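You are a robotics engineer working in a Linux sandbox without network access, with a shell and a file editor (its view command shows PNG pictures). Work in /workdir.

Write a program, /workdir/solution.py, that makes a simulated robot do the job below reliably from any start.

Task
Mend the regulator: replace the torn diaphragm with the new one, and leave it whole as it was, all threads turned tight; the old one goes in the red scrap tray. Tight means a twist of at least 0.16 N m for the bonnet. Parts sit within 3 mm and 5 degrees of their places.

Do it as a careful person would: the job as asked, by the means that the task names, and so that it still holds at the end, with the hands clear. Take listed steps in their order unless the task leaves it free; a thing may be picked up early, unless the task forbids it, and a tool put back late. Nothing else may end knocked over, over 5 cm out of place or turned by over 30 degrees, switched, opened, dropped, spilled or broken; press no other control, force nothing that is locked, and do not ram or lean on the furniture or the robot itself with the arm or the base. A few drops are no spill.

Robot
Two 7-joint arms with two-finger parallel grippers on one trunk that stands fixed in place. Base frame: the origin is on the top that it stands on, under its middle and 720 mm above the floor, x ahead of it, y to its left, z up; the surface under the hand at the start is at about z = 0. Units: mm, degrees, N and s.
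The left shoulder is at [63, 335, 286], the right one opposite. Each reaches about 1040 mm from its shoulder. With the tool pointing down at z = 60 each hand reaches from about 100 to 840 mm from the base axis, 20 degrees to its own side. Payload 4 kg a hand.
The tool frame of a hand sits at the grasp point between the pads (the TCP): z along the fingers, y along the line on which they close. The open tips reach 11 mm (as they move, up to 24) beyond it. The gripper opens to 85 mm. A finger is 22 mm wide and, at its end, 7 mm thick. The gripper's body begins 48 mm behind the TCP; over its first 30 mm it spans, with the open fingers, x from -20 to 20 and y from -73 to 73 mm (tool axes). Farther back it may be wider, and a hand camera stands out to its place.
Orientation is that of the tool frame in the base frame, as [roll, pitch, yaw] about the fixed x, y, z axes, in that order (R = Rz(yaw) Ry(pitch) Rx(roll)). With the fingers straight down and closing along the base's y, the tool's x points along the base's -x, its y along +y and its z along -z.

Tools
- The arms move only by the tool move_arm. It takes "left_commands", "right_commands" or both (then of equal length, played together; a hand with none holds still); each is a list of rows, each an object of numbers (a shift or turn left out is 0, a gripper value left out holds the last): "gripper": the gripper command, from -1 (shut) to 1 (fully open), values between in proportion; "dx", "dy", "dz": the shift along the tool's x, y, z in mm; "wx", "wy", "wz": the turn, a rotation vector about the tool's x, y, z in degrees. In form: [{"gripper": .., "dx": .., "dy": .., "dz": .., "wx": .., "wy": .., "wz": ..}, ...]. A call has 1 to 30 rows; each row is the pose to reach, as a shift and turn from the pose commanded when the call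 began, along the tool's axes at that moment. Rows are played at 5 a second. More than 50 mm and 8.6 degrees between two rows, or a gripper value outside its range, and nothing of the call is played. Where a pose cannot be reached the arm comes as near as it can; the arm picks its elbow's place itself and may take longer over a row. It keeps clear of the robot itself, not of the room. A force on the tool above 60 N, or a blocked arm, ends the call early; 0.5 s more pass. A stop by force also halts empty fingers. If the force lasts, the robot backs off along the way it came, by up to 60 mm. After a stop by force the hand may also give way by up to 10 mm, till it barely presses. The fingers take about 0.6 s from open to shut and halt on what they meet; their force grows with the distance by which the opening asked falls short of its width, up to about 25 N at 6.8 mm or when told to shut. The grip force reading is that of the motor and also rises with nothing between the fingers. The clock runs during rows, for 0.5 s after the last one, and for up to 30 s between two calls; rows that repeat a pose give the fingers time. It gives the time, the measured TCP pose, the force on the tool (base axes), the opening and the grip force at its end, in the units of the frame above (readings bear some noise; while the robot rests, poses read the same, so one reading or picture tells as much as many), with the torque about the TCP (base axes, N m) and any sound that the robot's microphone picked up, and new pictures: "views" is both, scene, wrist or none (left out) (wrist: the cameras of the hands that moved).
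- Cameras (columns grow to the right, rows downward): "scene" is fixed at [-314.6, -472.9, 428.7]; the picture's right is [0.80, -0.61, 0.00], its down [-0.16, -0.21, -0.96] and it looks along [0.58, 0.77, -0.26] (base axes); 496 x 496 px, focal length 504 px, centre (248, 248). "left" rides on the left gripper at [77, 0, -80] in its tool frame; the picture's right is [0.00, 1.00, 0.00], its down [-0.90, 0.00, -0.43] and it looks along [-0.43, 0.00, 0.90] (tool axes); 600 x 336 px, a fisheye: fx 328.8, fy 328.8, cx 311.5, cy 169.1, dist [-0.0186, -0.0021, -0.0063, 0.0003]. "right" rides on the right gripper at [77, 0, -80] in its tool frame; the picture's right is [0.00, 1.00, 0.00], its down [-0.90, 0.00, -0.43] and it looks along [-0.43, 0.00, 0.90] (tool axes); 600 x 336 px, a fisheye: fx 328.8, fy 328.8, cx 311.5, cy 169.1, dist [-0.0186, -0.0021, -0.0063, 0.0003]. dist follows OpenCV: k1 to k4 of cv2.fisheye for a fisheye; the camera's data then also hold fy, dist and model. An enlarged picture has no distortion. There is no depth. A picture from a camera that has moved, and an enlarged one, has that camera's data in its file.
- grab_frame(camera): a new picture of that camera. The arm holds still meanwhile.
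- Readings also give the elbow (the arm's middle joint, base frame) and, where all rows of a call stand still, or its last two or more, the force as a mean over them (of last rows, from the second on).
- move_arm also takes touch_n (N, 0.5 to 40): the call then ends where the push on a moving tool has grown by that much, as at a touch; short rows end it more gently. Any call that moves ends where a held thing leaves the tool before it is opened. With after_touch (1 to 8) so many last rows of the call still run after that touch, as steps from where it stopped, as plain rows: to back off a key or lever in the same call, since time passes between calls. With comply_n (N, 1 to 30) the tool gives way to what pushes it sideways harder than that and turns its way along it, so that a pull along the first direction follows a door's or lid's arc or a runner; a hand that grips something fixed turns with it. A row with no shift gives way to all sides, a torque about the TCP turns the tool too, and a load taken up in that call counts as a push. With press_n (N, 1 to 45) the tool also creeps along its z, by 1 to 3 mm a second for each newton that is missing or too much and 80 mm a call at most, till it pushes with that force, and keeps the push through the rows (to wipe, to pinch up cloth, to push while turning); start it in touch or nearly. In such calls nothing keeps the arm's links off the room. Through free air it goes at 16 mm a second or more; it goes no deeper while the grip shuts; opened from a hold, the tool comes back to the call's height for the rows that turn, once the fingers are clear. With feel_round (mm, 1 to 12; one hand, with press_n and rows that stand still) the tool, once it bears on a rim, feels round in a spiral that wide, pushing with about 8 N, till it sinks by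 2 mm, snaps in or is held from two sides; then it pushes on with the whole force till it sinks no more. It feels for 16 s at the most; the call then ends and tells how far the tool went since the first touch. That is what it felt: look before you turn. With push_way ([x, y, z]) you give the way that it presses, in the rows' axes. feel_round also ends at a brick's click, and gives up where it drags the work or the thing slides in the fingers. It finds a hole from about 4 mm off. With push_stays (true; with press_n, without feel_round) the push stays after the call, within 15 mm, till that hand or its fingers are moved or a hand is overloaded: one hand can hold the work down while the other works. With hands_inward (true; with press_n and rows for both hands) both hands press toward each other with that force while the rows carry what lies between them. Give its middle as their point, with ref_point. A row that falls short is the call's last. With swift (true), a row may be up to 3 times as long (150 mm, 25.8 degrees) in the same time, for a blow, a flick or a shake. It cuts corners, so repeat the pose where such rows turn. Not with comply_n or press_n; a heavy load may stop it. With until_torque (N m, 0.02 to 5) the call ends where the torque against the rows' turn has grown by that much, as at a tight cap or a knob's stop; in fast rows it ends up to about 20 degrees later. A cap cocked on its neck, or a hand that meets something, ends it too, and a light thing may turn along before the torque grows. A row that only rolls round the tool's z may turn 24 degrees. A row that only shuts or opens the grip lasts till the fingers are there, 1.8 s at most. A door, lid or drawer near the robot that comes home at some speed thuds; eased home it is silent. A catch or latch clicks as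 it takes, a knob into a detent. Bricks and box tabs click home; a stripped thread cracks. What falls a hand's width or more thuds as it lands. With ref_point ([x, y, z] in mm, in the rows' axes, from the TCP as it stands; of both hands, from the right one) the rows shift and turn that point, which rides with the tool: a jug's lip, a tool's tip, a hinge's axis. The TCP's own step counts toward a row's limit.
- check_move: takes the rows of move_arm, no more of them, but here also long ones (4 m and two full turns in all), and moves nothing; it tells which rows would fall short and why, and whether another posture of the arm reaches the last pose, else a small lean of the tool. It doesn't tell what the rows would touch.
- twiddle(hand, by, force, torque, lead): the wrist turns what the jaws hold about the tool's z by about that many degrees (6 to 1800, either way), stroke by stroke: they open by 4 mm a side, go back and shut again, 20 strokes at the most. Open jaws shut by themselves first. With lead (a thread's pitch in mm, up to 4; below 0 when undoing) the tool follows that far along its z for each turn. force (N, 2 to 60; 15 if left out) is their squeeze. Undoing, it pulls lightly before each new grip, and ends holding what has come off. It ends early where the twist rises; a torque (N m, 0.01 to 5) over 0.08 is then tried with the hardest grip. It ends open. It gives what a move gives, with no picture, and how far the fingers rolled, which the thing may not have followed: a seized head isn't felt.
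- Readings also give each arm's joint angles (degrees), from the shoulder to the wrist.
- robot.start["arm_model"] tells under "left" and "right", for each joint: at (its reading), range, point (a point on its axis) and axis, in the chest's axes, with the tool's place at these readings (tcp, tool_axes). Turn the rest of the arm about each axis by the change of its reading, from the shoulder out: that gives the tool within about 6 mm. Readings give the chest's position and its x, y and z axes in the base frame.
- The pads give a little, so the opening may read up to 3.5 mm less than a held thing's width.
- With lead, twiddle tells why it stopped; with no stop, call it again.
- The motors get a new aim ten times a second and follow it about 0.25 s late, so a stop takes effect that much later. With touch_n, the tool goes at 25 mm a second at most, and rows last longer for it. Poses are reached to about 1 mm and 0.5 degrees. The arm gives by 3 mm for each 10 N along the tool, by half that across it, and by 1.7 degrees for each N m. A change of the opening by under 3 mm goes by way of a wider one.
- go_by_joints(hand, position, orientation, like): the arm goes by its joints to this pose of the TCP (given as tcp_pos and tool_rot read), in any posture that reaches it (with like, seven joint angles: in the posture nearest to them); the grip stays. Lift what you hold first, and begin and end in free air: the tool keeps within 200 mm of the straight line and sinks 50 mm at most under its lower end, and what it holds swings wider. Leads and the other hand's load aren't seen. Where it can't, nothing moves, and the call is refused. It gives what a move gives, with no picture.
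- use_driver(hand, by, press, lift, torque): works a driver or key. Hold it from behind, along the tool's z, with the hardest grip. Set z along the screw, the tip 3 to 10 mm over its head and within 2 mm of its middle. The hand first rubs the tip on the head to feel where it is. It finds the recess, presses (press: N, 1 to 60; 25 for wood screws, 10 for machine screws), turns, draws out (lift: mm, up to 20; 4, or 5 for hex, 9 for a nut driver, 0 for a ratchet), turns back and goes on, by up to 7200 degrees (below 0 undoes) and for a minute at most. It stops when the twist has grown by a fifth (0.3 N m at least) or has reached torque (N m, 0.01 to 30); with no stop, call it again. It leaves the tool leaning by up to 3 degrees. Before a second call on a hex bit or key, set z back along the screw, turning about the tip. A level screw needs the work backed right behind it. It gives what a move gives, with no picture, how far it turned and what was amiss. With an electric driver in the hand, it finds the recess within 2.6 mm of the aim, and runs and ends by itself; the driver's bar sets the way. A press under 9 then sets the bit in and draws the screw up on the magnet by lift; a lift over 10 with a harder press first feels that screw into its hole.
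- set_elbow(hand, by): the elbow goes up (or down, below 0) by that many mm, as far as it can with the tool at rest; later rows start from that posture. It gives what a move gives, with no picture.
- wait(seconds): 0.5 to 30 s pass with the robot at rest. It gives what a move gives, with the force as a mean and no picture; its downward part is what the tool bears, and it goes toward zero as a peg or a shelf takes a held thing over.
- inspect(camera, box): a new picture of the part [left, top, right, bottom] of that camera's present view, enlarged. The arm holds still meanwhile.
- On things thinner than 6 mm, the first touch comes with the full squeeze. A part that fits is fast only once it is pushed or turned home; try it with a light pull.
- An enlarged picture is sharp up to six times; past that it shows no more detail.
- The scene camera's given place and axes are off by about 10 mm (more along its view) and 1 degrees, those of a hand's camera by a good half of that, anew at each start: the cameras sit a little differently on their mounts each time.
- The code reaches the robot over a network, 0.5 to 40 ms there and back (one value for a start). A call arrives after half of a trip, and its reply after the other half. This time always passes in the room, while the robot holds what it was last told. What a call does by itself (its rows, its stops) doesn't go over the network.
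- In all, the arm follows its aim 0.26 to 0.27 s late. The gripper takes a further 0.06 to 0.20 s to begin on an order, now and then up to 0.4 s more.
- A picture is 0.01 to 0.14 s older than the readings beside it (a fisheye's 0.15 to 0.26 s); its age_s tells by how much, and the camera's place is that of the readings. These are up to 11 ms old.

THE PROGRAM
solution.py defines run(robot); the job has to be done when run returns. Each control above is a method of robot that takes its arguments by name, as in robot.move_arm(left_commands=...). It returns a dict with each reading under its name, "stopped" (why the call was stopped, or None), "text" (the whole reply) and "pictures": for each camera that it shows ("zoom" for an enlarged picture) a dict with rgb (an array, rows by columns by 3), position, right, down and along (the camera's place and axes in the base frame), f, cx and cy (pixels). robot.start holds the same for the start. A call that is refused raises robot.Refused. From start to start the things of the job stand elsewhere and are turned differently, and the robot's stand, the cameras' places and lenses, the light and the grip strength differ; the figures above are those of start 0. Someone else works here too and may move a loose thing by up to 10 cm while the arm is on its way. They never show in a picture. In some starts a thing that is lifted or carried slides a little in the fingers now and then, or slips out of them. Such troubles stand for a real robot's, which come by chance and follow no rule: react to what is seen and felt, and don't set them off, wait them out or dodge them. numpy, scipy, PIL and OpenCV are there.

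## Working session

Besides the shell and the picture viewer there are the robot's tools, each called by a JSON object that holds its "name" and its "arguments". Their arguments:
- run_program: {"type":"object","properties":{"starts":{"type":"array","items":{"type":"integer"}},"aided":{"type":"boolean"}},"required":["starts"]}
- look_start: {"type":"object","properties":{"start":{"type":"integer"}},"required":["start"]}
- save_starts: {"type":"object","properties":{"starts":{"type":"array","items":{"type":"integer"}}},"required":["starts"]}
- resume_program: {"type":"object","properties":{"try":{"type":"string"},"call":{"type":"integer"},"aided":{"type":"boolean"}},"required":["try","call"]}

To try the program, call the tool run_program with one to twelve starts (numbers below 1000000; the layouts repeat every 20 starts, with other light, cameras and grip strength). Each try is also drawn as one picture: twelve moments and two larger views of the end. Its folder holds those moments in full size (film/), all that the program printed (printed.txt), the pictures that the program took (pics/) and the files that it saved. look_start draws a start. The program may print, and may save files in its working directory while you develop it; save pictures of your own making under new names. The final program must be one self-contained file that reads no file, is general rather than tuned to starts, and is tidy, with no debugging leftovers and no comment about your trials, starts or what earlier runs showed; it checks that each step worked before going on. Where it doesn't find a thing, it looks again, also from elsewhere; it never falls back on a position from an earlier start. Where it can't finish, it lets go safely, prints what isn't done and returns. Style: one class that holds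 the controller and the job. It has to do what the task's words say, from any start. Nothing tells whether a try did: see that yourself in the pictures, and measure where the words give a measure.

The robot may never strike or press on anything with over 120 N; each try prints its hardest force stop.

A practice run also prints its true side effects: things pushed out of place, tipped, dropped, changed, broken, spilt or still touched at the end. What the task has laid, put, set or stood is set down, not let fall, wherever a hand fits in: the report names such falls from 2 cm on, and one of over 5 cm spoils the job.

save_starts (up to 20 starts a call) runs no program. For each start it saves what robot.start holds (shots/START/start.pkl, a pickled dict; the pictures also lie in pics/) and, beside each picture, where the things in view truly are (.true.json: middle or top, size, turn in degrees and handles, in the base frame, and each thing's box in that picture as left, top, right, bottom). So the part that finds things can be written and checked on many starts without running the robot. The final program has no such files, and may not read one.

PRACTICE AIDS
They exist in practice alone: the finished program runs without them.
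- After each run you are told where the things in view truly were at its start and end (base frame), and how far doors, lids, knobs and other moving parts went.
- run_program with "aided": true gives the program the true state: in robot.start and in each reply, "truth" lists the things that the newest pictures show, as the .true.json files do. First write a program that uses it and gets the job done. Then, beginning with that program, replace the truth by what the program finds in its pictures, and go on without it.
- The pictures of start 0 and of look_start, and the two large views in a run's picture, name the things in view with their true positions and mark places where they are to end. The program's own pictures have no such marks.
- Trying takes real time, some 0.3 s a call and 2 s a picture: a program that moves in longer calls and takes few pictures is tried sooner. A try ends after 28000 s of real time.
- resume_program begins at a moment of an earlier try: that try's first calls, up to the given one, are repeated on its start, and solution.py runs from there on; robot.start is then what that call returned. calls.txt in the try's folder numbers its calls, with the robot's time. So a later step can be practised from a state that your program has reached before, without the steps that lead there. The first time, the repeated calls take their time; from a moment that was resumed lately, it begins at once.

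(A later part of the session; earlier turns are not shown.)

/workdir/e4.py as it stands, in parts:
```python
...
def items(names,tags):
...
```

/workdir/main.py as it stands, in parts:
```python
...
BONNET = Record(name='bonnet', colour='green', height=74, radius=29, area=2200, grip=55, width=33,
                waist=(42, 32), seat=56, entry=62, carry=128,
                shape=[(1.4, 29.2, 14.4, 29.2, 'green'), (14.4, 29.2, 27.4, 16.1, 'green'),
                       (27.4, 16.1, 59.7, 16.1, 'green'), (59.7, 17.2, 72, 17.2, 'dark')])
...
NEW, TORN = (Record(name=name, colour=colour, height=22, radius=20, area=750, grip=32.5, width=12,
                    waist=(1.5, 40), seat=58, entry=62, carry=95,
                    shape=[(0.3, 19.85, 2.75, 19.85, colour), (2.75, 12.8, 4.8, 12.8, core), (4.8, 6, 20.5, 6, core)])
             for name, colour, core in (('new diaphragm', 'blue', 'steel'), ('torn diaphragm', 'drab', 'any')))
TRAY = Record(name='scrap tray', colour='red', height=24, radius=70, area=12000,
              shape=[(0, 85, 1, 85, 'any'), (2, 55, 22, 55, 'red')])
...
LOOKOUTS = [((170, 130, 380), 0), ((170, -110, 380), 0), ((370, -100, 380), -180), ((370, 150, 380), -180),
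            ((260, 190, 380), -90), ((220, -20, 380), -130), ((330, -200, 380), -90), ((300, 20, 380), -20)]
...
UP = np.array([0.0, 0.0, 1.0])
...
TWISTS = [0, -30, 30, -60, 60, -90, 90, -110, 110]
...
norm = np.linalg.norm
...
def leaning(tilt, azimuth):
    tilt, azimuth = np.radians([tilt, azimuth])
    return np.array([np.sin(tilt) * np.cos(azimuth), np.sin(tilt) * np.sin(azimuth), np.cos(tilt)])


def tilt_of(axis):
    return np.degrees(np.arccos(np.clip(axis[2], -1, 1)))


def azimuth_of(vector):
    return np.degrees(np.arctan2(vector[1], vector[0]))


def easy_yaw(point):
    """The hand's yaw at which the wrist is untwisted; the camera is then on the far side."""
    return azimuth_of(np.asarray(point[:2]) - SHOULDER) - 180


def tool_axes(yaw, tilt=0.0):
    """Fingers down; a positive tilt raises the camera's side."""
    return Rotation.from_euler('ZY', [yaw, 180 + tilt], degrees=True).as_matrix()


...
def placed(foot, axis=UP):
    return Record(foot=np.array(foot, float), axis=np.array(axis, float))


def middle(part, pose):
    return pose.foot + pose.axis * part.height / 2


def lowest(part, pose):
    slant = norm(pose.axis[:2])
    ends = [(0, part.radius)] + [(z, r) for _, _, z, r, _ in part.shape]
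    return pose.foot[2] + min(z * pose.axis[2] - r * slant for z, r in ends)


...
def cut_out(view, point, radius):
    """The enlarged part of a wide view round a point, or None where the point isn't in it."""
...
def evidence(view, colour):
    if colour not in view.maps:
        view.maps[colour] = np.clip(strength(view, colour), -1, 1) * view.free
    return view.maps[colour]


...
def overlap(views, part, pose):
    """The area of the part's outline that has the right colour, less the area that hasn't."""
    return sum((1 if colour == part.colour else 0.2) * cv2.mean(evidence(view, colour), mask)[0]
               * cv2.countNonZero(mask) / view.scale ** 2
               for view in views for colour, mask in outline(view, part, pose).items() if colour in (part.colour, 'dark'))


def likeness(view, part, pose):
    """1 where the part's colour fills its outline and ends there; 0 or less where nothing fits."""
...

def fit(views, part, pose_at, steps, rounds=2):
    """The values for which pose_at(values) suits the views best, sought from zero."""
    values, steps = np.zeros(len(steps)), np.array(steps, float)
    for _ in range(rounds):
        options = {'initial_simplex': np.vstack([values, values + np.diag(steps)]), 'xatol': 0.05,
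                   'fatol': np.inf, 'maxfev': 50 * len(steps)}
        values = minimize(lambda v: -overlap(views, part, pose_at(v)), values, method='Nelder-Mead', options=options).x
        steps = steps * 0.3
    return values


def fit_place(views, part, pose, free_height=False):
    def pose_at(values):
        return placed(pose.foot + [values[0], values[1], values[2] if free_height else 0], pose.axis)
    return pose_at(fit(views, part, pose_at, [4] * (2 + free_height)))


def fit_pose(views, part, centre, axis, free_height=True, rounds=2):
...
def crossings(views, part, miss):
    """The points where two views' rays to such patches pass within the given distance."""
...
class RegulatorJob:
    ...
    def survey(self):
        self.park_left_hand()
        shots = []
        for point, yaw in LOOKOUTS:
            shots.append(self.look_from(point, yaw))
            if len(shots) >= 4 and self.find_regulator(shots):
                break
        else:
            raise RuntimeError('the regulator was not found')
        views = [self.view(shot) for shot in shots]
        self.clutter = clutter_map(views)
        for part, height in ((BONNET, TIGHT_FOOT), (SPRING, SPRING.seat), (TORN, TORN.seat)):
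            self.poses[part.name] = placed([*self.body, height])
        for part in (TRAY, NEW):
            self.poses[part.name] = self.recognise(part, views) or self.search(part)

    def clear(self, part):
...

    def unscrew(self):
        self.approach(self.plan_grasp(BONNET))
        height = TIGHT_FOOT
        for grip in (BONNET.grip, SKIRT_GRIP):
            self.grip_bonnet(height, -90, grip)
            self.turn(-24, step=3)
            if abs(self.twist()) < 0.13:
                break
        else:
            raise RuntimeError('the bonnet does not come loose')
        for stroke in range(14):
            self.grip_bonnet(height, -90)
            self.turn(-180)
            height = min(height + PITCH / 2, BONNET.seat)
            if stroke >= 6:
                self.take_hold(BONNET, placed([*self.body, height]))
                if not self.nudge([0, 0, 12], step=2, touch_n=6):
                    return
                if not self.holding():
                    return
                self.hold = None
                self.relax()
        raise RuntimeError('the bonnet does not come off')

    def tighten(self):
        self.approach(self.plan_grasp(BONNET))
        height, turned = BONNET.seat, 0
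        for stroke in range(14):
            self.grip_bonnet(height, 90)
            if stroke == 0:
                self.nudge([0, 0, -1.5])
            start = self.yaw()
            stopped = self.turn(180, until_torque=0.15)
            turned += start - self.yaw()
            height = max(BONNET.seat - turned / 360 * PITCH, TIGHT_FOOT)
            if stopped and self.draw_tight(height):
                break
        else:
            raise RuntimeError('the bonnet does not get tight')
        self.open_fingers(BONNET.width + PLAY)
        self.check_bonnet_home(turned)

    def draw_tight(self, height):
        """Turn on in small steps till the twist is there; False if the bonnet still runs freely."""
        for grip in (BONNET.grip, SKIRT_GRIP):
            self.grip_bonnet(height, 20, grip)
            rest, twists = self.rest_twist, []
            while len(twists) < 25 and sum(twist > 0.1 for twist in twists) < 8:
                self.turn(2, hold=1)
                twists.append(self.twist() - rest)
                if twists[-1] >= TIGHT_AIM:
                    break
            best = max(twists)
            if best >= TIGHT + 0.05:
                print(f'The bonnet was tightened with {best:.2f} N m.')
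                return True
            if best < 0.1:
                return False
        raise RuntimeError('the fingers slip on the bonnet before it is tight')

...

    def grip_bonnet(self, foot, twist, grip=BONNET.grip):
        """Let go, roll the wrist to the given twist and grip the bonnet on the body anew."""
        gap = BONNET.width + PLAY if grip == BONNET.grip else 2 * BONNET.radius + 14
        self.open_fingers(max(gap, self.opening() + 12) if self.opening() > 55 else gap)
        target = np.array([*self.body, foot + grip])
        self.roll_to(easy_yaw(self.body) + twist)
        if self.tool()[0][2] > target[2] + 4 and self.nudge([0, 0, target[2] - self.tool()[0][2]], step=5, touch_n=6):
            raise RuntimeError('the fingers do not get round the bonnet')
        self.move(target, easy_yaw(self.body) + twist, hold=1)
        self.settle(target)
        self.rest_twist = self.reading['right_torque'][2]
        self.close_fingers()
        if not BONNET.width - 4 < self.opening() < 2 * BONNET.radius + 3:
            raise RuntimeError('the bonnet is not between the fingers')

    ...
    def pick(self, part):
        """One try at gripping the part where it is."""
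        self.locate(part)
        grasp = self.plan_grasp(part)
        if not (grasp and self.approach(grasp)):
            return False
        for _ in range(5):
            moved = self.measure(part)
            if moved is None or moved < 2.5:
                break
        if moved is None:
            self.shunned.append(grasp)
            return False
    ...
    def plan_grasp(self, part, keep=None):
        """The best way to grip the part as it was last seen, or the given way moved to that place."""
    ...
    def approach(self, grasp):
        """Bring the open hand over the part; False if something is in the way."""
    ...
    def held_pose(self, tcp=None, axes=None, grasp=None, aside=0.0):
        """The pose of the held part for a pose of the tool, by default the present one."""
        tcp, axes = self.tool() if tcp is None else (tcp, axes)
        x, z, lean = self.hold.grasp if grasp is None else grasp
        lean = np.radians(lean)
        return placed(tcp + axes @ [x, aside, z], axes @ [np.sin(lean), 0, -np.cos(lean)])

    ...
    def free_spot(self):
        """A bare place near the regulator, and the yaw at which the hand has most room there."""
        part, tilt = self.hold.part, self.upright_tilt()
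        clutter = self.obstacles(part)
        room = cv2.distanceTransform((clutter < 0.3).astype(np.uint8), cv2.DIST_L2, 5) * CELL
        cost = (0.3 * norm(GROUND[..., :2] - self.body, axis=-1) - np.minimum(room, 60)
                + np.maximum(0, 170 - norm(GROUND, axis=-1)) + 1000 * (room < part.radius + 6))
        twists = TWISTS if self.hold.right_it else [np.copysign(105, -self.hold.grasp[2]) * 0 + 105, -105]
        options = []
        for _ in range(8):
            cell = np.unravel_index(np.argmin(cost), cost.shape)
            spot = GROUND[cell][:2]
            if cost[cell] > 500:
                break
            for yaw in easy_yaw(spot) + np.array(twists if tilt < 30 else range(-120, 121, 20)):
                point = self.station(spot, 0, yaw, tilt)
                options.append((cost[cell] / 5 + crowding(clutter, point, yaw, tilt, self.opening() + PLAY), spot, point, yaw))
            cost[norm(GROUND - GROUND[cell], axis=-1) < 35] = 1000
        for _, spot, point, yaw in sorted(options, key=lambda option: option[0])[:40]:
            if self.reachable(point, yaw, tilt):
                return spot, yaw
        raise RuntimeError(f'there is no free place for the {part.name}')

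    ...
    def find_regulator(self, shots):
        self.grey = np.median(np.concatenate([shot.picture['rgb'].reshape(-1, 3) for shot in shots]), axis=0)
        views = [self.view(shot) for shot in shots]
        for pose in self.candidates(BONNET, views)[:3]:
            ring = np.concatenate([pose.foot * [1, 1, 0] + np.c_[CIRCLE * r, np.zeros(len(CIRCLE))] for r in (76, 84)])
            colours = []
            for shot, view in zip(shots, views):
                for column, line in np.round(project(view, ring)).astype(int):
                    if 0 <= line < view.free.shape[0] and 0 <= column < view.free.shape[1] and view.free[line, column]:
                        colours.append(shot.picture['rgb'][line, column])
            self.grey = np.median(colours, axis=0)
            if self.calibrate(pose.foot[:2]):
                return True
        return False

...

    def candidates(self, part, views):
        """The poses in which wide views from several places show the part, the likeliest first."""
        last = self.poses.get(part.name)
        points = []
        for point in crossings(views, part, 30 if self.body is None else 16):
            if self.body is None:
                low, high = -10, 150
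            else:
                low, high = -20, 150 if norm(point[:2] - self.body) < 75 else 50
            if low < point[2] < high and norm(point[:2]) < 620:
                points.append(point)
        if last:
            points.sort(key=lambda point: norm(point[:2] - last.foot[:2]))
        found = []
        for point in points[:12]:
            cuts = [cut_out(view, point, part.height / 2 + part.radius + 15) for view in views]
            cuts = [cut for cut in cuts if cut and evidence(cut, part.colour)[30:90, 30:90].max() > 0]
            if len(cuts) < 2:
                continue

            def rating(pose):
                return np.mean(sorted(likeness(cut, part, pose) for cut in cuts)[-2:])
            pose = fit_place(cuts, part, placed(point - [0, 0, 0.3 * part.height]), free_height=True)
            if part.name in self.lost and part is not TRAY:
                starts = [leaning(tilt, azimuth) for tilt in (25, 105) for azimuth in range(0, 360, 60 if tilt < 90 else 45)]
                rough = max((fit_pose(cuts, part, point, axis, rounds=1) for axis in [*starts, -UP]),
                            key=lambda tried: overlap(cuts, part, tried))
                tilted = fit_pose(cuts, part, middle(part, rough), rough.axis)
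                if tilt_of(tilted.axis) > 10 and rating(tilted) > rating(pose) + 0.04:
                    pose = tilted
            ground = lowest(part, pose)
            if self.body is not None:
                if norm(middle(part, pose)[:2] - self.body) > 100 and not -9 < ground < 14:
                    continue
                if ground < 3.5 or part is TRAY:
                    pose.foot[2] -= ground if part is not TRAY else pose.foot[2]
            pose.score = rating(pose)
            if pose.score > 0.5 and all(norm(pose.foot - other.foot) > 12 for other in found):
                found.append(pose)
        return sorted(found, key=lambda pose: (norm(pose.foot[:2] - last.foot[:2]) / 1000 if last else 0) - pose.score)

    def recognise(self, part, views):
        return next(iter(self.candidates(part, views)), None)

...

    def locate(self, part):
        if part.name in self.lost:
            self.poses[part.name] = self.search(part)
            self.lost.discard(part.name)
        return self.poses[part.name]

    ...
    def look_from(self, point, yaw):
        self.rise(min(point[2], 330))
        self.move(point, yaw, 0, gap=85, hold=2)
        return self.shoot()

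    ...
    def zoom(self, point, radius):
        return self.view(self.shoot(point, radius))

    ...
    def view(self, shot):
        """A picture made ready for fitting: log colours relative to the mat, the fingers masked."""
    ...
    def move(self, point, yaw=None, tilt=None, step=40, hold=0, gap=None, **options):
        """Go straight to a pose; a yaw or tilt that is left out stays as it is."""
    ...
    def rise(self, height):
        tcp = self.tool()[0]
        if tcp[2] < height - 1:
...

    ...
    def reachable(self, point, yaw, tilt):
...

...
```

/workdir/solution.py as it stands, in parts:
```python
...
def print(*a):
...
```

```bash
cd /workdir && python3 - <<'EOF'
s=open('main.py').read()
a=s.index("    def candidates(self, part, views):"); b=s.index("    def locate(self, part):")
s=s[:a]+'''    def candidates(self, part, views):
        """The places at which wide views from several lookouts may show the part, the likeliest first."""
        last, found = self.poses.get(part.name), []
        points = [point for point in crossings(views, part, 30 if self.body is None else 16) if self.may_hold(point)]
        if last:
            points.sort(key=lambda point: norm(point[:2] - last.foot[:2]))
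        for point in points[:12]:
            cuts = [cut_out(view, point, part.height / 2 + part.radius + 15) for view in views]
            cuts = [cut for cut in cuts if cut and evidence(cut, part.colour)[30:90, 30:90].max() > 0]
            if len(cuts) >= 2:
                pose = fit_place(cuts, part, placed(point - 0.3 * part.height * UP), free_height=True)
                pose.score = rating(cuts, part, pose)
                if pose.score > 0.25 and all(norm(pose.foot - other.foot) > 12 for other in found):
                    found.append(pose)
        return sorted(found, key=lambda pose: (norm(pose.foot[:2] - last.foot[:2]) / 1000 if last else 0) - pose.score)

    def may_hold(self, point):
        """Whether a part could be at this point: on the table or on the regulator."""
        on_regulator = self.body is None or norm(point[:2] - self.body) < 75
        return norm(point[:2]) < 620 and -30 < point[2] < (150 if on_regulator else 50)

    def examine(self, part, point):
        """The part's pose from enlarged views of the place from three sides, or None if it isn't there."""
        views, radius = [], part.height / 2 + part.radius + 22
        for twist in (-60, 0, 60, -100, 100):
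            yaw = easy_yaw(point) + twist
            place = [*point[:2], 300] + 30 * tool_axes(yaw)[:, 0]
            if len(views) < 3 and self.reachable(place, yaw, 0):
                self.rise(300)
                self.move(place, yaw, gap=85, hold=2)
                views.append(self.zoom(point, radius))
        cuts = [cut for cut in (cut_out(view, point, radius) for view in views) if cut]
        if len(cuts) < 2:
            return None
        pose = fit_place(views, part, placed(point - part.height / 2 * UP), free_height=True)
        if part is not TRAY and rating(views, part, pose) < 0.9:
            axes = [leaning(tilt, azimuth) for tilt in (35, 100) for azimuth in range(0, 360, 60)] + [-UP]
            rough = max((fit_pose(cuts, part, middle(part, pose), axis, rounds=1) for axis in axes),
                        key=lambda tried: overlap(cuts, part, tried))
            tilted = fit_pose(views, part, middle(part, rough), rough.axis)
            if tilt_of(tilted.axis) > 8 and rating(views, part, tilted) > rating(views, part, pose) + 0.03:
                pose = tilted
        ground = lowest(part, pose)
        if rating(views, part, pose) < 0.6 or ground < -8 or (ground > 14 and norm(pose.foot[:2] - self.body) > 100):
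            return None
        if ground < 3.5 or part is TRAY:
            pose.foot[2] -= ground
        return pose

    def search(self, part, views=()):
        """Look for the part from one lookout after another, and closely at all that may be it."""
        last = self.poses.get(part.name)
        near = last.foot[:2] if last else self.body
        lookouts = sorted(LOOKOUTS, key=lambda lookout: norm(lookout[0][:2] - 90 * tool_axes(lookout[1])[:2, 0] - near))
        for _ in range(2):
            views, examined = list(views), []
            for point, yaw in lookouts:
                for pose in self.candidates(part, views[-5:])[:3] if len(views) >= 3 else []:
                    if all(norm(pose.foot - other) > 15 for other in examined):
                        examined.append(pose.foot)
                        pose = self.examine(part, middle(part, pose))
                        if pose:
                            return pose
                views.append(self.view(self.look_from(point, yaw)))
            views = []
        raise RuntimeError(f'the {part.name} was not found')

'''+s[b:]
s=s.replace('''def fit(views, part, pose_at''','''def rating(views, part, pose):
    """The likeness in the two best views; in others the part may be hidden."""
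    return np.mean(sorted(likeness(view, part, pose) for view in views)[-2:])


def fit(views, part, pose_at''')
s=s.replace('''        for part in (TRAY, NEW):
            self.poses[part.name] = self.recognise(part, views) or self.search(part)
''','''        for part in (TRAY, NEW):
            self.poses[part.name] = self.search(part, views)
''')
s=s.replace("        for pose in self.candidates(BONNET, views)[:3]:","        for pose in self.candidates(BONNET, views)[:2]:")
s=s.replace("""        twists = TWISTS if self.hold.right_it else [np.copysign(105, -self.hold.grasp[2]) * 0 + 105, -105]
""","""        twists = TWISTS if self.hold.right_it else [105, -105]
""")
s=s.replace("        if not (grasp and self.approach(grasp)):","        if not self.approach(grasp):")
s=s.replace("""            rest, twists = self.rest_twist, []
""","""            twists = []
""").replace("self.twist() - rest","self.twist()").replace("""        self.rest_twist = self.reading['right_torque'][2]
""","")
s=s.replace("""    def unscrew(self):
        self.approach(self.plan_grasp(BONNET))
""","""    def unscrew(self):
        self.approach_bonnet()
""").replace("""    def tighten(self):
        self.approach(self.plan_grasp(BONNET))
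""","""    def tighten(self):
        self.approach_bonnet()
""").replace('''    def grip_bonnet(self''','''    def approach_bonnet(self):
        if not self.approach(self.plan_grasp(BONNET)):
            raise RuntimeError('the hand does not get over the bonnet')

    def grip_bonnet(self''')
open('main.py','w').write(s)
EOF
cat > dbg.py <<'EOF'


# ======================= DEBUG
import functools, pickle, time as _time
_LOG = open('dbg.txt', 'w')
_TN = {'bonnet': 'bonnet', 'spring': 'range spring', 'new diaphragm': 'diaphragm', 'torn diaphragm': 'torn diaphragm', 'scrap tray': 'red scrap tray'}
np.set_printoptions(precision=1, suppress=True, linewidth=200)
class _Spy:
    def __init__(s, r):
        s._r = r; s.start = r.start; s.Refused = r.Refused; s.n = 0; s.truth = {}; s.depth = 0; s.pics = 0; s.hook = None
    def __getattr__(s, name):
        f = getattr(s._r, name)
        def g(**kw):
            if s.hook: kw = s.hook(name, kw) or kw
            rep = f(**kw); s.n += 1
            for t in rep.get('truth') or []: s.truth[t['name']] = dict(t, n=s.n)
            if name in ('move_arm', 'wait'):
                extra = [x[:160] for x in rep['text'].split('\n') if x and not x.startswith(('left_', 'right_', 'chest', 'clock', 'right joints', 'left joints', 'hardest', 'stops so'))]
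                extra = ['TOUCH' if 'as was asked' in x else x for x in extra]
                rows = kw.get('right_commands') or []
                _LOG.write('  ' * s.depth + f"#{s.n} {name[:4]} n{len(rows)} { {k: v for k, v in kw.items() if 'commands' not in k} or ''} t{rep['clock']} {rep['right_tcp_pos']} {rep['right_tool_rot']} F{rep['right_contact_force']} T{rep['right_torque'][2]} op{rep['right_opening']} {extra or ''}\n")
            elif name in ('inspect', 'grab_frame'):
                s.pics += 1; _LOG.write('  ' * s.depth + f"#{s.n} {name} pic{s.pics}\n")
            elif name == 'check_move' and 'every row' not in rep['text']:
                _LOG.write('  ' * s.depth + f"#{s.n} check {rep['text'][:200]!r}\n")
            _LOG.flush()
            return rep
        return g
def _fmt(v):
    if isinstance(v, Record):
        d = vars(v)
        if 'name' in d: return d['name']
        if 'foot' in d: return f"<{v.foot} tilt {tilt_of(v.axis):.0f} az {azimuth_of(v.axis):.0f}" + (f" s{v.score:.2f}>" if 'score' in d else '>')
        if 'point' in d and 'yaw' in d: return f"<grasp {v.point} twist {v.twist:.0f} tilt {v.tilt:.0f} {v.right_it}>"
        return '<rec>'
    if isinstance(v, (list, tuple)): return '[' + ' '.join(_fmt(x) for x in v) + ']'
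    if isinstance(v, float): return f'{v:.2f}'
    return str(v)
def _wrap(name):
    f = getattr(RegulatorJob, name)
    @functools.wraps(f)
    def g(self, *a, **k):
        spy = self.robot; _LOG.write('  ' * spy.depth + f"> {name} {' '.join(_fmt(x) for x in a)}\n"); spy.depth += 1; t0 = _time.process_time()
        try: r = f(self, *a, **k)
        finally: spy.depth -= 1
        part = next((x for x in a if isinstance(x, Record) and hasattr(x, 'name')), None) or (self.hold.part if self.hold else None); more = ''
        if part and name in ('measure', 'search', 'examine', 'see_held', 'check_hold', 'seated', 'take_hold'):
            t = spy.truth.get(_TN[part.name]); p = self.held_pose() if self.hold else r if name in ('search', 'examine') else self.poses.get(part.name)
            if p: more += f' pose {_fmt(p)}'
            if t and p and 'centre' in t: more += f" TRUE mid {t['centre']} tilt {t.get('tilt')} err {middle(part, p) - t['centre']} age {spy.n - t['n']}"
            if self.hold: more += f' grasp {self.hold.grasp} askew {self.hold.askew}'
        if name == 'calibrate': more = f" mount {self.mount} body {self.body} grey {self.grey} TRUE {spy.truth.get('bonnet', {}).get('centre')}"
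        _LOG.write('  ' * spy.depth + f"< {name} {_fmt(r)}{more} cpu {_time.process_time() - t0:.1f}\n"); _LOG.flush()
        return r
    setattr(RegulatorJob, name, g)
for _n in 'survey clear scrap assemble unscrew tighten draw_tight check_bonnet_home grip_bonnet twist pick plan_grasp approach take_hold see_held check_hold lift carry set_down install let_go free_spot calibrate candidates examine search measure seated check_tray withdraw'.split():
    if hasattr(RegulatorJob, _n): _wrap(_n)
_lk = likeness
def run(robot):
    spy = _Spy(robot); job = RegulatorJob(spy)
    try: _SCRIPT(job, spy) if '_SCRIPT' in globals() else job.run()
    except Exception:
        import traceback; print(traceback.format_exc()[-1200:])
    print('calls', spy.n, 'pics', spy.pics, 'clock', job.reading['clock'])
EOF
cat main.py dbg.py > solution.py && python3 -c "import solution" && rm -f dbg.txt
```

```text
(no output)
```

{"name": "run_program", "arguments": {"starts": [1,2], "aided": true}}

```text
start 1: the program ran to its end; ended at 562 s after 401 calls; force stops 0; side effects: none; picture: runs/013_start1/film.png
truly, at the start (base frame, mm): diaphragm middle [363.0, 86.0, 11.0], turned 114.0 degrees; bonnet middle [295.0, 65.0, 88.0], turned -90.0 degrees; red scrap tray top [320.0, 230.0, 4.0], turned -90.0 degrees; dust cap middle [595.0, 600.0, 355.0], turned 0.0 degrees; regulator leaflet middle [566.0, 82.0, 133.0], turned -89.0 degrees; gas meter middle [660.0, 585.0, 220.0], turned 0.0 degrees; scrap tray middle [320.0, 230.0, 12.0], turned -90.0 degrees; pulse sensor middle [230.0, -230.0, 28.0], turned -90.0 degrees
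truly, at the end (base frame, mm): diaphragm middle [295.0, 65.0, 69.0], turned 150.0 degrees; bonnet middle [295.0, 65.0, 88.0], turned 30.0 degrees; torn diaphragm middle [321.0, 231.0, 15.0], turned -85.0 degrees; red scrap tray top [320.0, 229.0, 4.0], turned -90.0 degrees; scrap tray middle [320.0, 229.0, 12.0], turned -90.0 degrees; regulator leaflet middle [566.0, 82.0, 133.0], turned -89.0 degrees; pulse sensor middle [230.0, -230.0, 28.0], turned -90.0 degrees; dust cap middle [595.0, 600.0, 355.0], turned 0.0 degrees
The bonnet was tightened with 0.31 N m.
The regulator is mended.
calls 401 pics 68 clock 561.6

start 2: the program ran to its end; ended at 499 s after 369 calls; force stops 0; side effects: none; picture: runs/013_start2/film.png
truly, at the start (base frame, mm): diaphragm middle [208.0, 169.0, 11.0], turned 81.0 degrees; bonnet middle [215.0, 55.0, 88.0], turned 180.0 degrees; red scrap tray top [380.0, 30.0, 4.0], turned -180.0 degrees; yellow hose middle [610.0, 307.0, 4.0]; yellow hose plug middle [582.0, 206.0, 8.0], turned -180.0 degrees; regulator leaflet middle [155.0, -163.0, 133.0], turned -180.0 degrees; yellow hose plug middle [638.0, 206.0, 8.0], turned 180.0 degrees; scrap tray middle [380.0, 30.0, 12.0], turned -180.0 degrees; green hose plug middle [690.0, 206.0, 8.0], turned -180.0 degrees; green hose middle [718.0, 307.0, 4.0]
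truly, at the end (base frame, mm): diaphragm middle [215.0, 55.0, 69.0], turned 106.0 degrees; bonnet middle [215.0, 55.0, 88.0], turned -31.0 degrees; torn diaphragm middle [380.0, 32.0, 15.0], turned 130.0 degrees; red scrap tray top [380.0, 30.0, 4.0], turned 180.0 degrees; regulator leaflet middle [155.0, -163.0, 133.0], turned -180.0 degrees; scrap tray middle [380.0, 30.0, 12.0], turned 180.0 degrees; pulse sensor middle [-80.0, 120.0, 28.0], turned -180.0 degrees
The bonnet was tightened with 0.29 N m.
The regulator is mended.
calls 369 pics 56 clock 498.9
```

```bash
cd /workdir && grep -v '^ *#' runs/013_start1/dbg.txt | grep -v -E '> (see_held|check_hold|twist|measure|take_hold|plan_grasp|grip_bonnet|candidates|examine|approach)|< (grip_bonnet|see_held)' | cut -c1-210 | head -190
```

```text
> survey 
  < candidates [<[295.2  64.4  54.4] tilt 0 az 0 s0.86> <[ -759.9  2683.1 -1347.8] tilt 0 az 0 s0.42> <[504.7 -48.5  55.9] tilt 0 az 0 s0.38> <[ 228.6 -430.2  -20.5] tilt 0 az 0 s0.28>] cpu 5.5
  > calibrate [295.2  64.4]
  < calibrate True mount [-2.9 -2.4  6.1  0.2 -0.   0.5] body [294.1  64.7] grey [155. 155. 155.] TRUE [295.0, 65.0, 88.0] cpu 9.5
  > search scrap tray [<rec> <rec> <rec> <rec>]
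    < candidates [<[318.6 229.4   3. ] tilt 0 az 0 s0.96>] cpu 0.7
    < examine None cpu 1.3
    < candidates [<[318.9 230.3   3.2] tilt 0 az 0 s0.96>] cpu 0.9
    < candidates [<[318.8 229.6   2.6] tilt 0 az 0 s0.96>] cpu 0.9
    < candidates [<[319.5 230.5   3.8] tilt 0 az 0 s0.97>] cpu 0.9
    < candidates [<[318.2 229.5   3.9] tilt 0 az 0 s0.97>] cpu 1.4
    < candidates [<[318.6 229.7   3.8] tilt 0 az 0 s0.96>] cpu 0.9
    < candidates [<[318.4 227.8   4.7] tilt 0 az 0 s0.97>] cpu 0.8
    < candidates [<[318.5 229.2   3.7] tilt 0 az 0 s0.96>] cpu 0.6
    < candidates [<[319.3 229.6   2.2] tilt 0 az 0 s0.91>] cpu 0.5
    < examine <[319.7 230.    0. ] tilt 0 az 0> pose <[319.7 230.    0. ] tilt 0 az 0> cpu 1.5
  < search <[319.7 230.    0. ] tilt 0 az 0> pose <[319.7 230.    0. ] tilt 0 az 0> cpu 10.9
  > search new diaphragm [<rec> <rec> <rec> <rec>]
    < candidates [<[362.2  87.    0. ] tilt 0 az 0 s0.78>] cpu 3.5
    < examine <[361.3  86.1   0. ] tilt 0 az 0> pose <[361.3  86.1   0. ] tilt 0 az 0> TRUE mid [363.0, 86.0, 11.0] tilt 0 err [-1.7  0.1  0. ] age 0 cpu 2.0
  < search <[361.3  86.1   0. ] tilt 0 az 0> pose <[361.3  86.1   0. ] tilt 0 az 0> TRUE mid [363.0, 86.0, 11.0] tilt 0 err [-1.7  0.1  0. ] age 0 cpu 5.4
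< survey None cpu 31.7
> unscrew 
  < plan_grasp <grasp [294.1  64.7 106. ] twist 0 tilt 0 True> cpu 0.0
  < approach True cpu 0.0
  < twist -0.09 cpu 0.0
  < take_hold None pose <[294.3  65.   56. ] tilt 0 az -120> TRUE mid [295.0, 65.0, 93.0] tilt 0 err [-0.7 -0.1  0. ] age 0 grasp [ 1.1 55.7 -0.2] askew False cpu 0.9
< unscrew None cpu 1.2
> clear bonnet
  > free_spot 
  < free_spot [[180.  25.] -108.00] cpu 0.1
  > set_down [180.  25.] 0 -108.00
    > carry [180.  25.] 18 -108.00
      > lift 
        < check_hold True pose <[293.3  64.2 128.8] tilt 0 az -3> TRUE mid [294.0, 64.0, 166.0] tilt 0 err [-0.5  0.1 -0.2] age 0 grasp [ 1.1 55.7 -0.2] askew False cpu 1.1
      < lift True cpu 1.1
      < check_hold True pose <[178.9  25.6 128.3] tilt 0 az -134> TRUE mid [179.0, 25.0, 165.0] tilt 0 err [-0.2  0.5  0.3] age 0 grasp [ 1.1 55.7 -0.2] askew False cpu 0.9
      < check_hold True pose <[181.4  25.9  18.2] tilt 0 az -125> TRUE mid [181.0, 26.0, 55.0] tilt 0 err [ 0.3 -0.2  0.2] age 0 grasp [ 0.3 55.  -0.3] askew True cpu 0.8
    < carry True cpu 2.7
    > let_go 116
    < let_go None cpu 0.0
    < measure 0.68 pose <[178.5  23.8   0. ] tilt 0 az 0> TRUE mid [179.0, 24.0, 37.0] tilt 0 err [-0.5 -0.2  0. ] age 0 cpu 0.3
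  < set_down True cpu 3.1
< clear None cpu 3.2
> clear spring
  > pick spring
    < plan_grasp <grasp [294.1  64.7 103. ] twist 0 tilt 0 True> cpu 0.0
    < approach True cpu 0.0
    < measure 0.21 pose <[294.2  64.8  63. ] tilt 0 az 0> TRUE mid [295.0, 65.0, 83.0] tilt 0 err [-0.8 -0.2  0. ] age 0 cpu 0.2
    < plan_grasp <grasp [294.2  64.8 103. ] twist 0 tilt 0 True> cpu 0.0
    < measure 0.50 pose <[294.7  65.   63. ] tilt 0 az 0> TRUE mid [295.0, 65.0, 83.0] tilt 0 err [-0.3  0.   0. ] age 0 cpu 0.2
    < take_hold None pose <[295.   64.8  63. ] tilt 0 az 150> TRUE mid [295.0, 65.0, 83.0] tilt 0 err [-0.1 -0.1  0. ] age 0 grasp [-0.  40.5  0. ] askew False cpu 0.5
  < pick True cpu 0.9
  > free_spot 
  < free_spot [[285. -55.] -158.41] cpu 0.1
  > set_down [285. -55.] 0 -158.41
    > carry [285. -55.] 18 -158.41
      > lift 
        < check_hold True pose <[292.7  64.6 102.8] tilt 0 az 26> TRUE mid [293.0, 65.0, 123.0] tilt 0 err [-0.2 -0.4 -0.2] age 0 grasp [-0.  40.5  0. ] askew False cpu 0.5
      < lift True cpu 0.5
      < check_hold True pose <[285.  -54.8 106.7] tilt 0 az -68> TRUE mid [285.0, -55.0, 127.0] tilt 0 err [-0.   0.2 -0.3] age 0 grasp [-0.  40.5  0. ] askew False cpu 0.5
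      < check_hold True pose <[286.7 -54.4  17.5] tilt 0 az 111> TRUE mid [287.0, -54.0, 38.0] tilt 0 err [-0.3 -0.4 -0.5] age 0 grasp [-0.  40.5  0. ] askew False cpu 0.5
    < carry True cpu 1.6
    > let_go 82
    < let_go None cpu 0.0
    < measure 0.92 pose <[283.7 -54.    0. ] tilt 0 az 0> TRUE mid [285.0, -54.0, 20.0] tilt 0 err [-1.3 -0.   0. ] age 0 cpu 0.2
  < set_down True cpu 1.8
< clear None cpu 2.8
> scrap 
  > check_tray 
  < check_tray None cpu 0.1
  > pick torn diaphragm
    < plan_grasp <grasp [294.1  64.7  90.5] twist 0 tilt 0 True> cpu 0.0
    < approach True cpu 0.0
    < measure 0.46 pose <[293.9  65.   58. ] tilt 0 az 0> TRUE mid [294.0, 65.0, 69.0] tilt 0 err [-0.1  0.   0. ] age 0 cpu 0.3
    < plan_grasp <grasp [293.9  65.   90.5] twist 0 tilt 0 True> cpu 0.0
    < measure 0.98 pose <[294.   64.1  58. ] tilt 0 az 0> TRUE mid [294.0, 65.0, 69.0] tilt 0 err [-0.  -0.9  0. ] age 0 cpu 0.3
    < take_hold None pose <[293.7  64.2  58. ] tilt 0 az -30> TRUE mid [294.0, 65.0, 69.0] tilt 0 err [-0.3 -0.8  0. ] age 0 grasp [-0.9 31.8  0.1] askew False cpu 0.0
  < pick True cpu 0.7
  > set_down [319.3 231.3] 4 -114.35
    > carry [319.3 231.3] 22 -114.35
      > lift 
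        < check_hold True pose <[292.8  63.3  95.1] tilt 1 az 161> TRUE mid [293.0, 64.0, 106.0] tilt 1 err [-0.3 -0.7  0.1] age 0 grasp [-0.9 31.8  0.1] askew False cpu 0.0
      < lift True cpu 0.0
      < check_hold True pose <[320.2 231.7  94.9] tilt 0 az 66> TRUE mid [321.0, 233.0, 106.0] tilt 1 err [-0.8 -1.3 -0.1] age 0 grasp [-0.9 31.8  0.1] askew False cpu 0.0
      < check_hold True pose <[318.2 232.1  23.3] tilt 1 az 21> TRUE mid [319.0, 233.0, 34.0] tilt 0 err [-0.7 -0.8  0.3] age 0 grasp [-0.9 31.8  0.1] askew False cpu 0.0
    < carry True cpu 0.0
    > let_go 68
    < let_go None cpu 0.0
    < measure 0.34 pose <[320.8 230.9   4. ] tilt 0 az 0> TRUE mid [321.0, 231.0, 15.0] tilt 0 err [-0.2 -0.1  0. ] age 0 cpu 0.3
  < set_down True cpu 0.4
  > check_tray 
  < check_tray None cpu 0.2
< scrap None cpu 1.4
> assemble 
  > pick new diaphragm
    < plan_grasp <grasp [361.3  86.1  32.5] twist -30 tilt 0 True> cpu 0.0
    < approach True cpu 0.0
    < measure 0.64 pose <[361.9  85.8   0. ] tilt 0 az 0> TRUE mid [363.0, 86.0, 11.0] tilt 0 err [-1.1 -0.2  0. ] age 0 cpu 0.3
    < plan_grasp <grasp [361.9  85.8  32.5] twist -30 tilt 0 True> cpu 0.0
    < measure 0.18 pose <[362.1  85.7   0. ] tilt 0 az 0> TRUE mid [363.0, 86.0, 11.0] tilt 0 err [-0.9 -0.3  0. ] age 0 cpu 0.3
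    < take_hold None pose <[361.8  86.2   0. ] tilt 0 az -65> TRUE mid [362.0, 86.0, 11.0] tilt 0 err [-0.2  0.2  0. ] age 0 grasp [ 0.2 31.8  0.2] askew False cpu 1.0
  < pick True cpu 1.6
  > install 
    > lift 
      < check_hold True pose <[362.5  86.8  95.8] tilt 1 az 61> TRUE mid [363.0, 87.0, 107.0] tilt 1 err [-0.4 -0.1 -0.2] age 0 grasp [ 0.2 31.8  0.2] askew False cpu 0.9
    < lift True cpu 0.9
    > carry [294.1  64.7] 70 -120.04
      > lift 
      < lift True cpu 0.0
      < check_hold True pose <[292.6  63.4  94.4] tilt 0 az 60> TRUE mid [293.0, 64.0, 105.0] tilt 0 err [-0.4 -0.6  0.4] age 0 grasp [ 0.2 31.8  0.2] askew False cpu 0.9
      < check_hold True pose <[295.1  64.7  70.2] tilt 0 az 60> TRUE mid [295.0, 65.0, 81.0] tilt 0 err [ 0.1 -0.3  0.2] age 0 grasp [ 0.2 31.8  0.2] askew False cpu 0.9
    < carry True cpu 1.8
    > let_go 122
    < let_go None cpu 0.0
    > seated new diaphragm
      < measure 0.66 pose <[294.6  64.2  58. ] tilt 0 az 0> TRUE mid [295.0, 64.0, 69.0] tilt 0 err [-0.4  0.2  0. ] age 0 cpu 0.3
    < seated True pose <[294.6  64.2  58. ] tilt 0 az 0> TRUE mid [295.0, 64.0, 69.0] tilt 0 err [-0.4  0.2  0. ] age 0 cpu 0.3
  < install True cpu 3.1
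  > pick spring
    < plan_grasp <grasp [283.7 -54.   40. ] twist -30 tilt 0 True> cpu 0.0
    < approach True cpu 0.0
    < measure 0.59 pose <[284.2 -54.    0. ] tilt 0 az 0> TRUE mid [285.0, -54.0, 20.0] tilt 0 err [-0.8 -0.   0. ] age 0 cpu 0.2
    < plan_grasp <grasp [284.2 -54.   40. ] twist -30 tilt 0 True> cpu 0.0
    < measure 0.43 pose <[283.8 -54.2   0. ] tilt 0 az 0> TRUE mid [285.0, -54.0, 20.0] tilt 0 err [-1.2 -0.2  0. ] age 0 cpu 0.3
    < take_hold None pose <[284.1 -54.8   0. ] tilt 0 az 112> TRUE mid [285.0, -54.0, 20.0] tilt 0 err [-1.  -0.7  0. ] age 0 grasp [-0.6 39.7 -0. ] askew False cpu 0.5
  < pick True cpu 1.1
  > install 
    > lift 
      < check_hold True pose <[284.6 -55.2 105.7] tilt 0 az 112> TRUE mid [285.0, -55.0, 126.0] tilt 0 err [-0.5 -0.1 -0.3] age 0 grasp [-0.6 39.7 -0. ] askew False cpu 0.6
    < lift True cpu 0.6
    > carry [294.1  64.7] 88 -120.04
      > lift 
      < lift True cpu 0.0
      < check_hold True pose <[292.5  63.9 105.6] tilt 0 az -87> TRUE mid [293.0, 64.0, 126.0] tilt 0 err [-0.5 -0.2 -0.4] age 0 grasp [-0.6 39.7 -0. ] askew False cpu 0.7
      < check_hold True pose <[295.2  65.9  88.8] tilt 0 az 150> TRUE mid [295.0, 67.0, 109.0] tilt 0 err [ 0.2 -1.1 -0.2] age 0 grasp [-0.6 39.7 -0. ] askew False cpu 0.5
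    < carry True cpu 1.2
    > let_go 145
    < let_go None cpu 0.0
    > seated spring
      < measure 0.56 pose <[294.6  64.3  63. ] tilt 0 az 0> TRUE mid [295.0, 65.0, 83.0] tilt 0 err [-0.4 -0.7  0. ] age 0 cpu 0.2
    < seated True pose <[294.6  64.3  63. ] tilt 0 az 0> TRUE mid [295.0, 65.0, 83.0] tilt 0 err [-0.4 -0.7  0. ] age 0 cpu 0.2
  < install True cpu 2.0
  > pick bonnet
    < plan_grasp <grasp [178.5  23.8  55. ] twist 0 tilt 0 True> cpu 0.0
    < approach True cpu 0.0
    < measure 0.65 pose <[178.9  24.3   0. ] tilt 0 az 0> TRUE mid [179.0, 24.0, 37.0] tilt 0 err [-0.1  0.3  0. ] age 0 cpu 0.3
    < plan_grasp <grasp [178.9  24.3  55. ] twist 0 tilt 0 True> cpu 0.0
    < measure 0.21 pose <[178.7  24.2   0. ] tilt 0 az 0> TRUE mid [179.0, 24.0, 37.0] tilt 0 err [-0.3  0.2  0. ] age 0 cpu 0.3
    < take_hold None pose <[178.9  24.1   0. ] tilt 0 az 162> TRUE mid [179.0, 24.0, 37.0] tilt 0 err [-0.2  0.2  0. ] age 0 grasp [-0.  55.8 -0.2] askew False cpu 0.8
  < pick True cpu 1.5
  > install 
    > lift 
      < check_hold True pose <[179.7  24.1 128.7] tilt 1 az -96> TRUE mid [179.0, 24.0, 166.0] tilt 1 err [ 0.7 -0.2 -0.3] age 0 grasp [-0.  55.8 -0.2] askew False cpu 0.9
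    < lift True cpu 0.9
    > carry [294.1  64.7] 70 -120.04
      > lift 
      < lift True cpu 0.0
      < check_hold True pose <[295.1  63.8 125.2] tilt 0 az 177> TRUE mid [295.0, 64.0, 162.0] tilt 0 err [-0.  -0.2  0.2] age 0 grasp [-0.  55.8 -0.2] askew False cpu 0.8
      < check_hold True pose <[293.3  66.4  70.4] tilt 0 az -75> TRUE mid [293.0, 66.0, 108.0] tilt 0 err [ 0.4  0.2 -0.6] age 0 grasp [-0.  55.8 -0.2] askew False cpu 0.8
    < carry True cpu 1.7
    > let_go 172
    < let_go None cpu 0.0
    > seated bonnet
      < measure 0.50 pose <[294.6  64.9  56. ] tilt 0 az 0> TRUE mid [295.0, 65.0, 93.0] tilt 0 err [-0.4 -0.1  0. ] age 0 cpu 0.5
    < seated True pose <[294.6  64.9  56. ] tilt 0 az 0> TRUE mid [295.0, 65.0, 93.0] tilt 0 err [-0.4 -0.1  0. ] age 0 cpu 0.5
  < install True cpu 3.1
< assemble None cpu 12.5
> tighten 
  < plan_grasp <grasp [294.6  64.9 111. ] twist 0 tilt 0 True> cpu 0.0
  < approach True cpu 0.0
  > draw_tight 51.40
    < twist 0.22 cpu 0.0
    < twist 0.25 cpu 0.0
    < twist 0.31 cpu 0.0
  < draw_tight True cpu 0.1
  > check_bonnet_home 1068.70
  < check_bonnet_home None cpu 0.9
< tighten None cpu 1.2
> withdraw 
< withdraw None cpu 0.0
```

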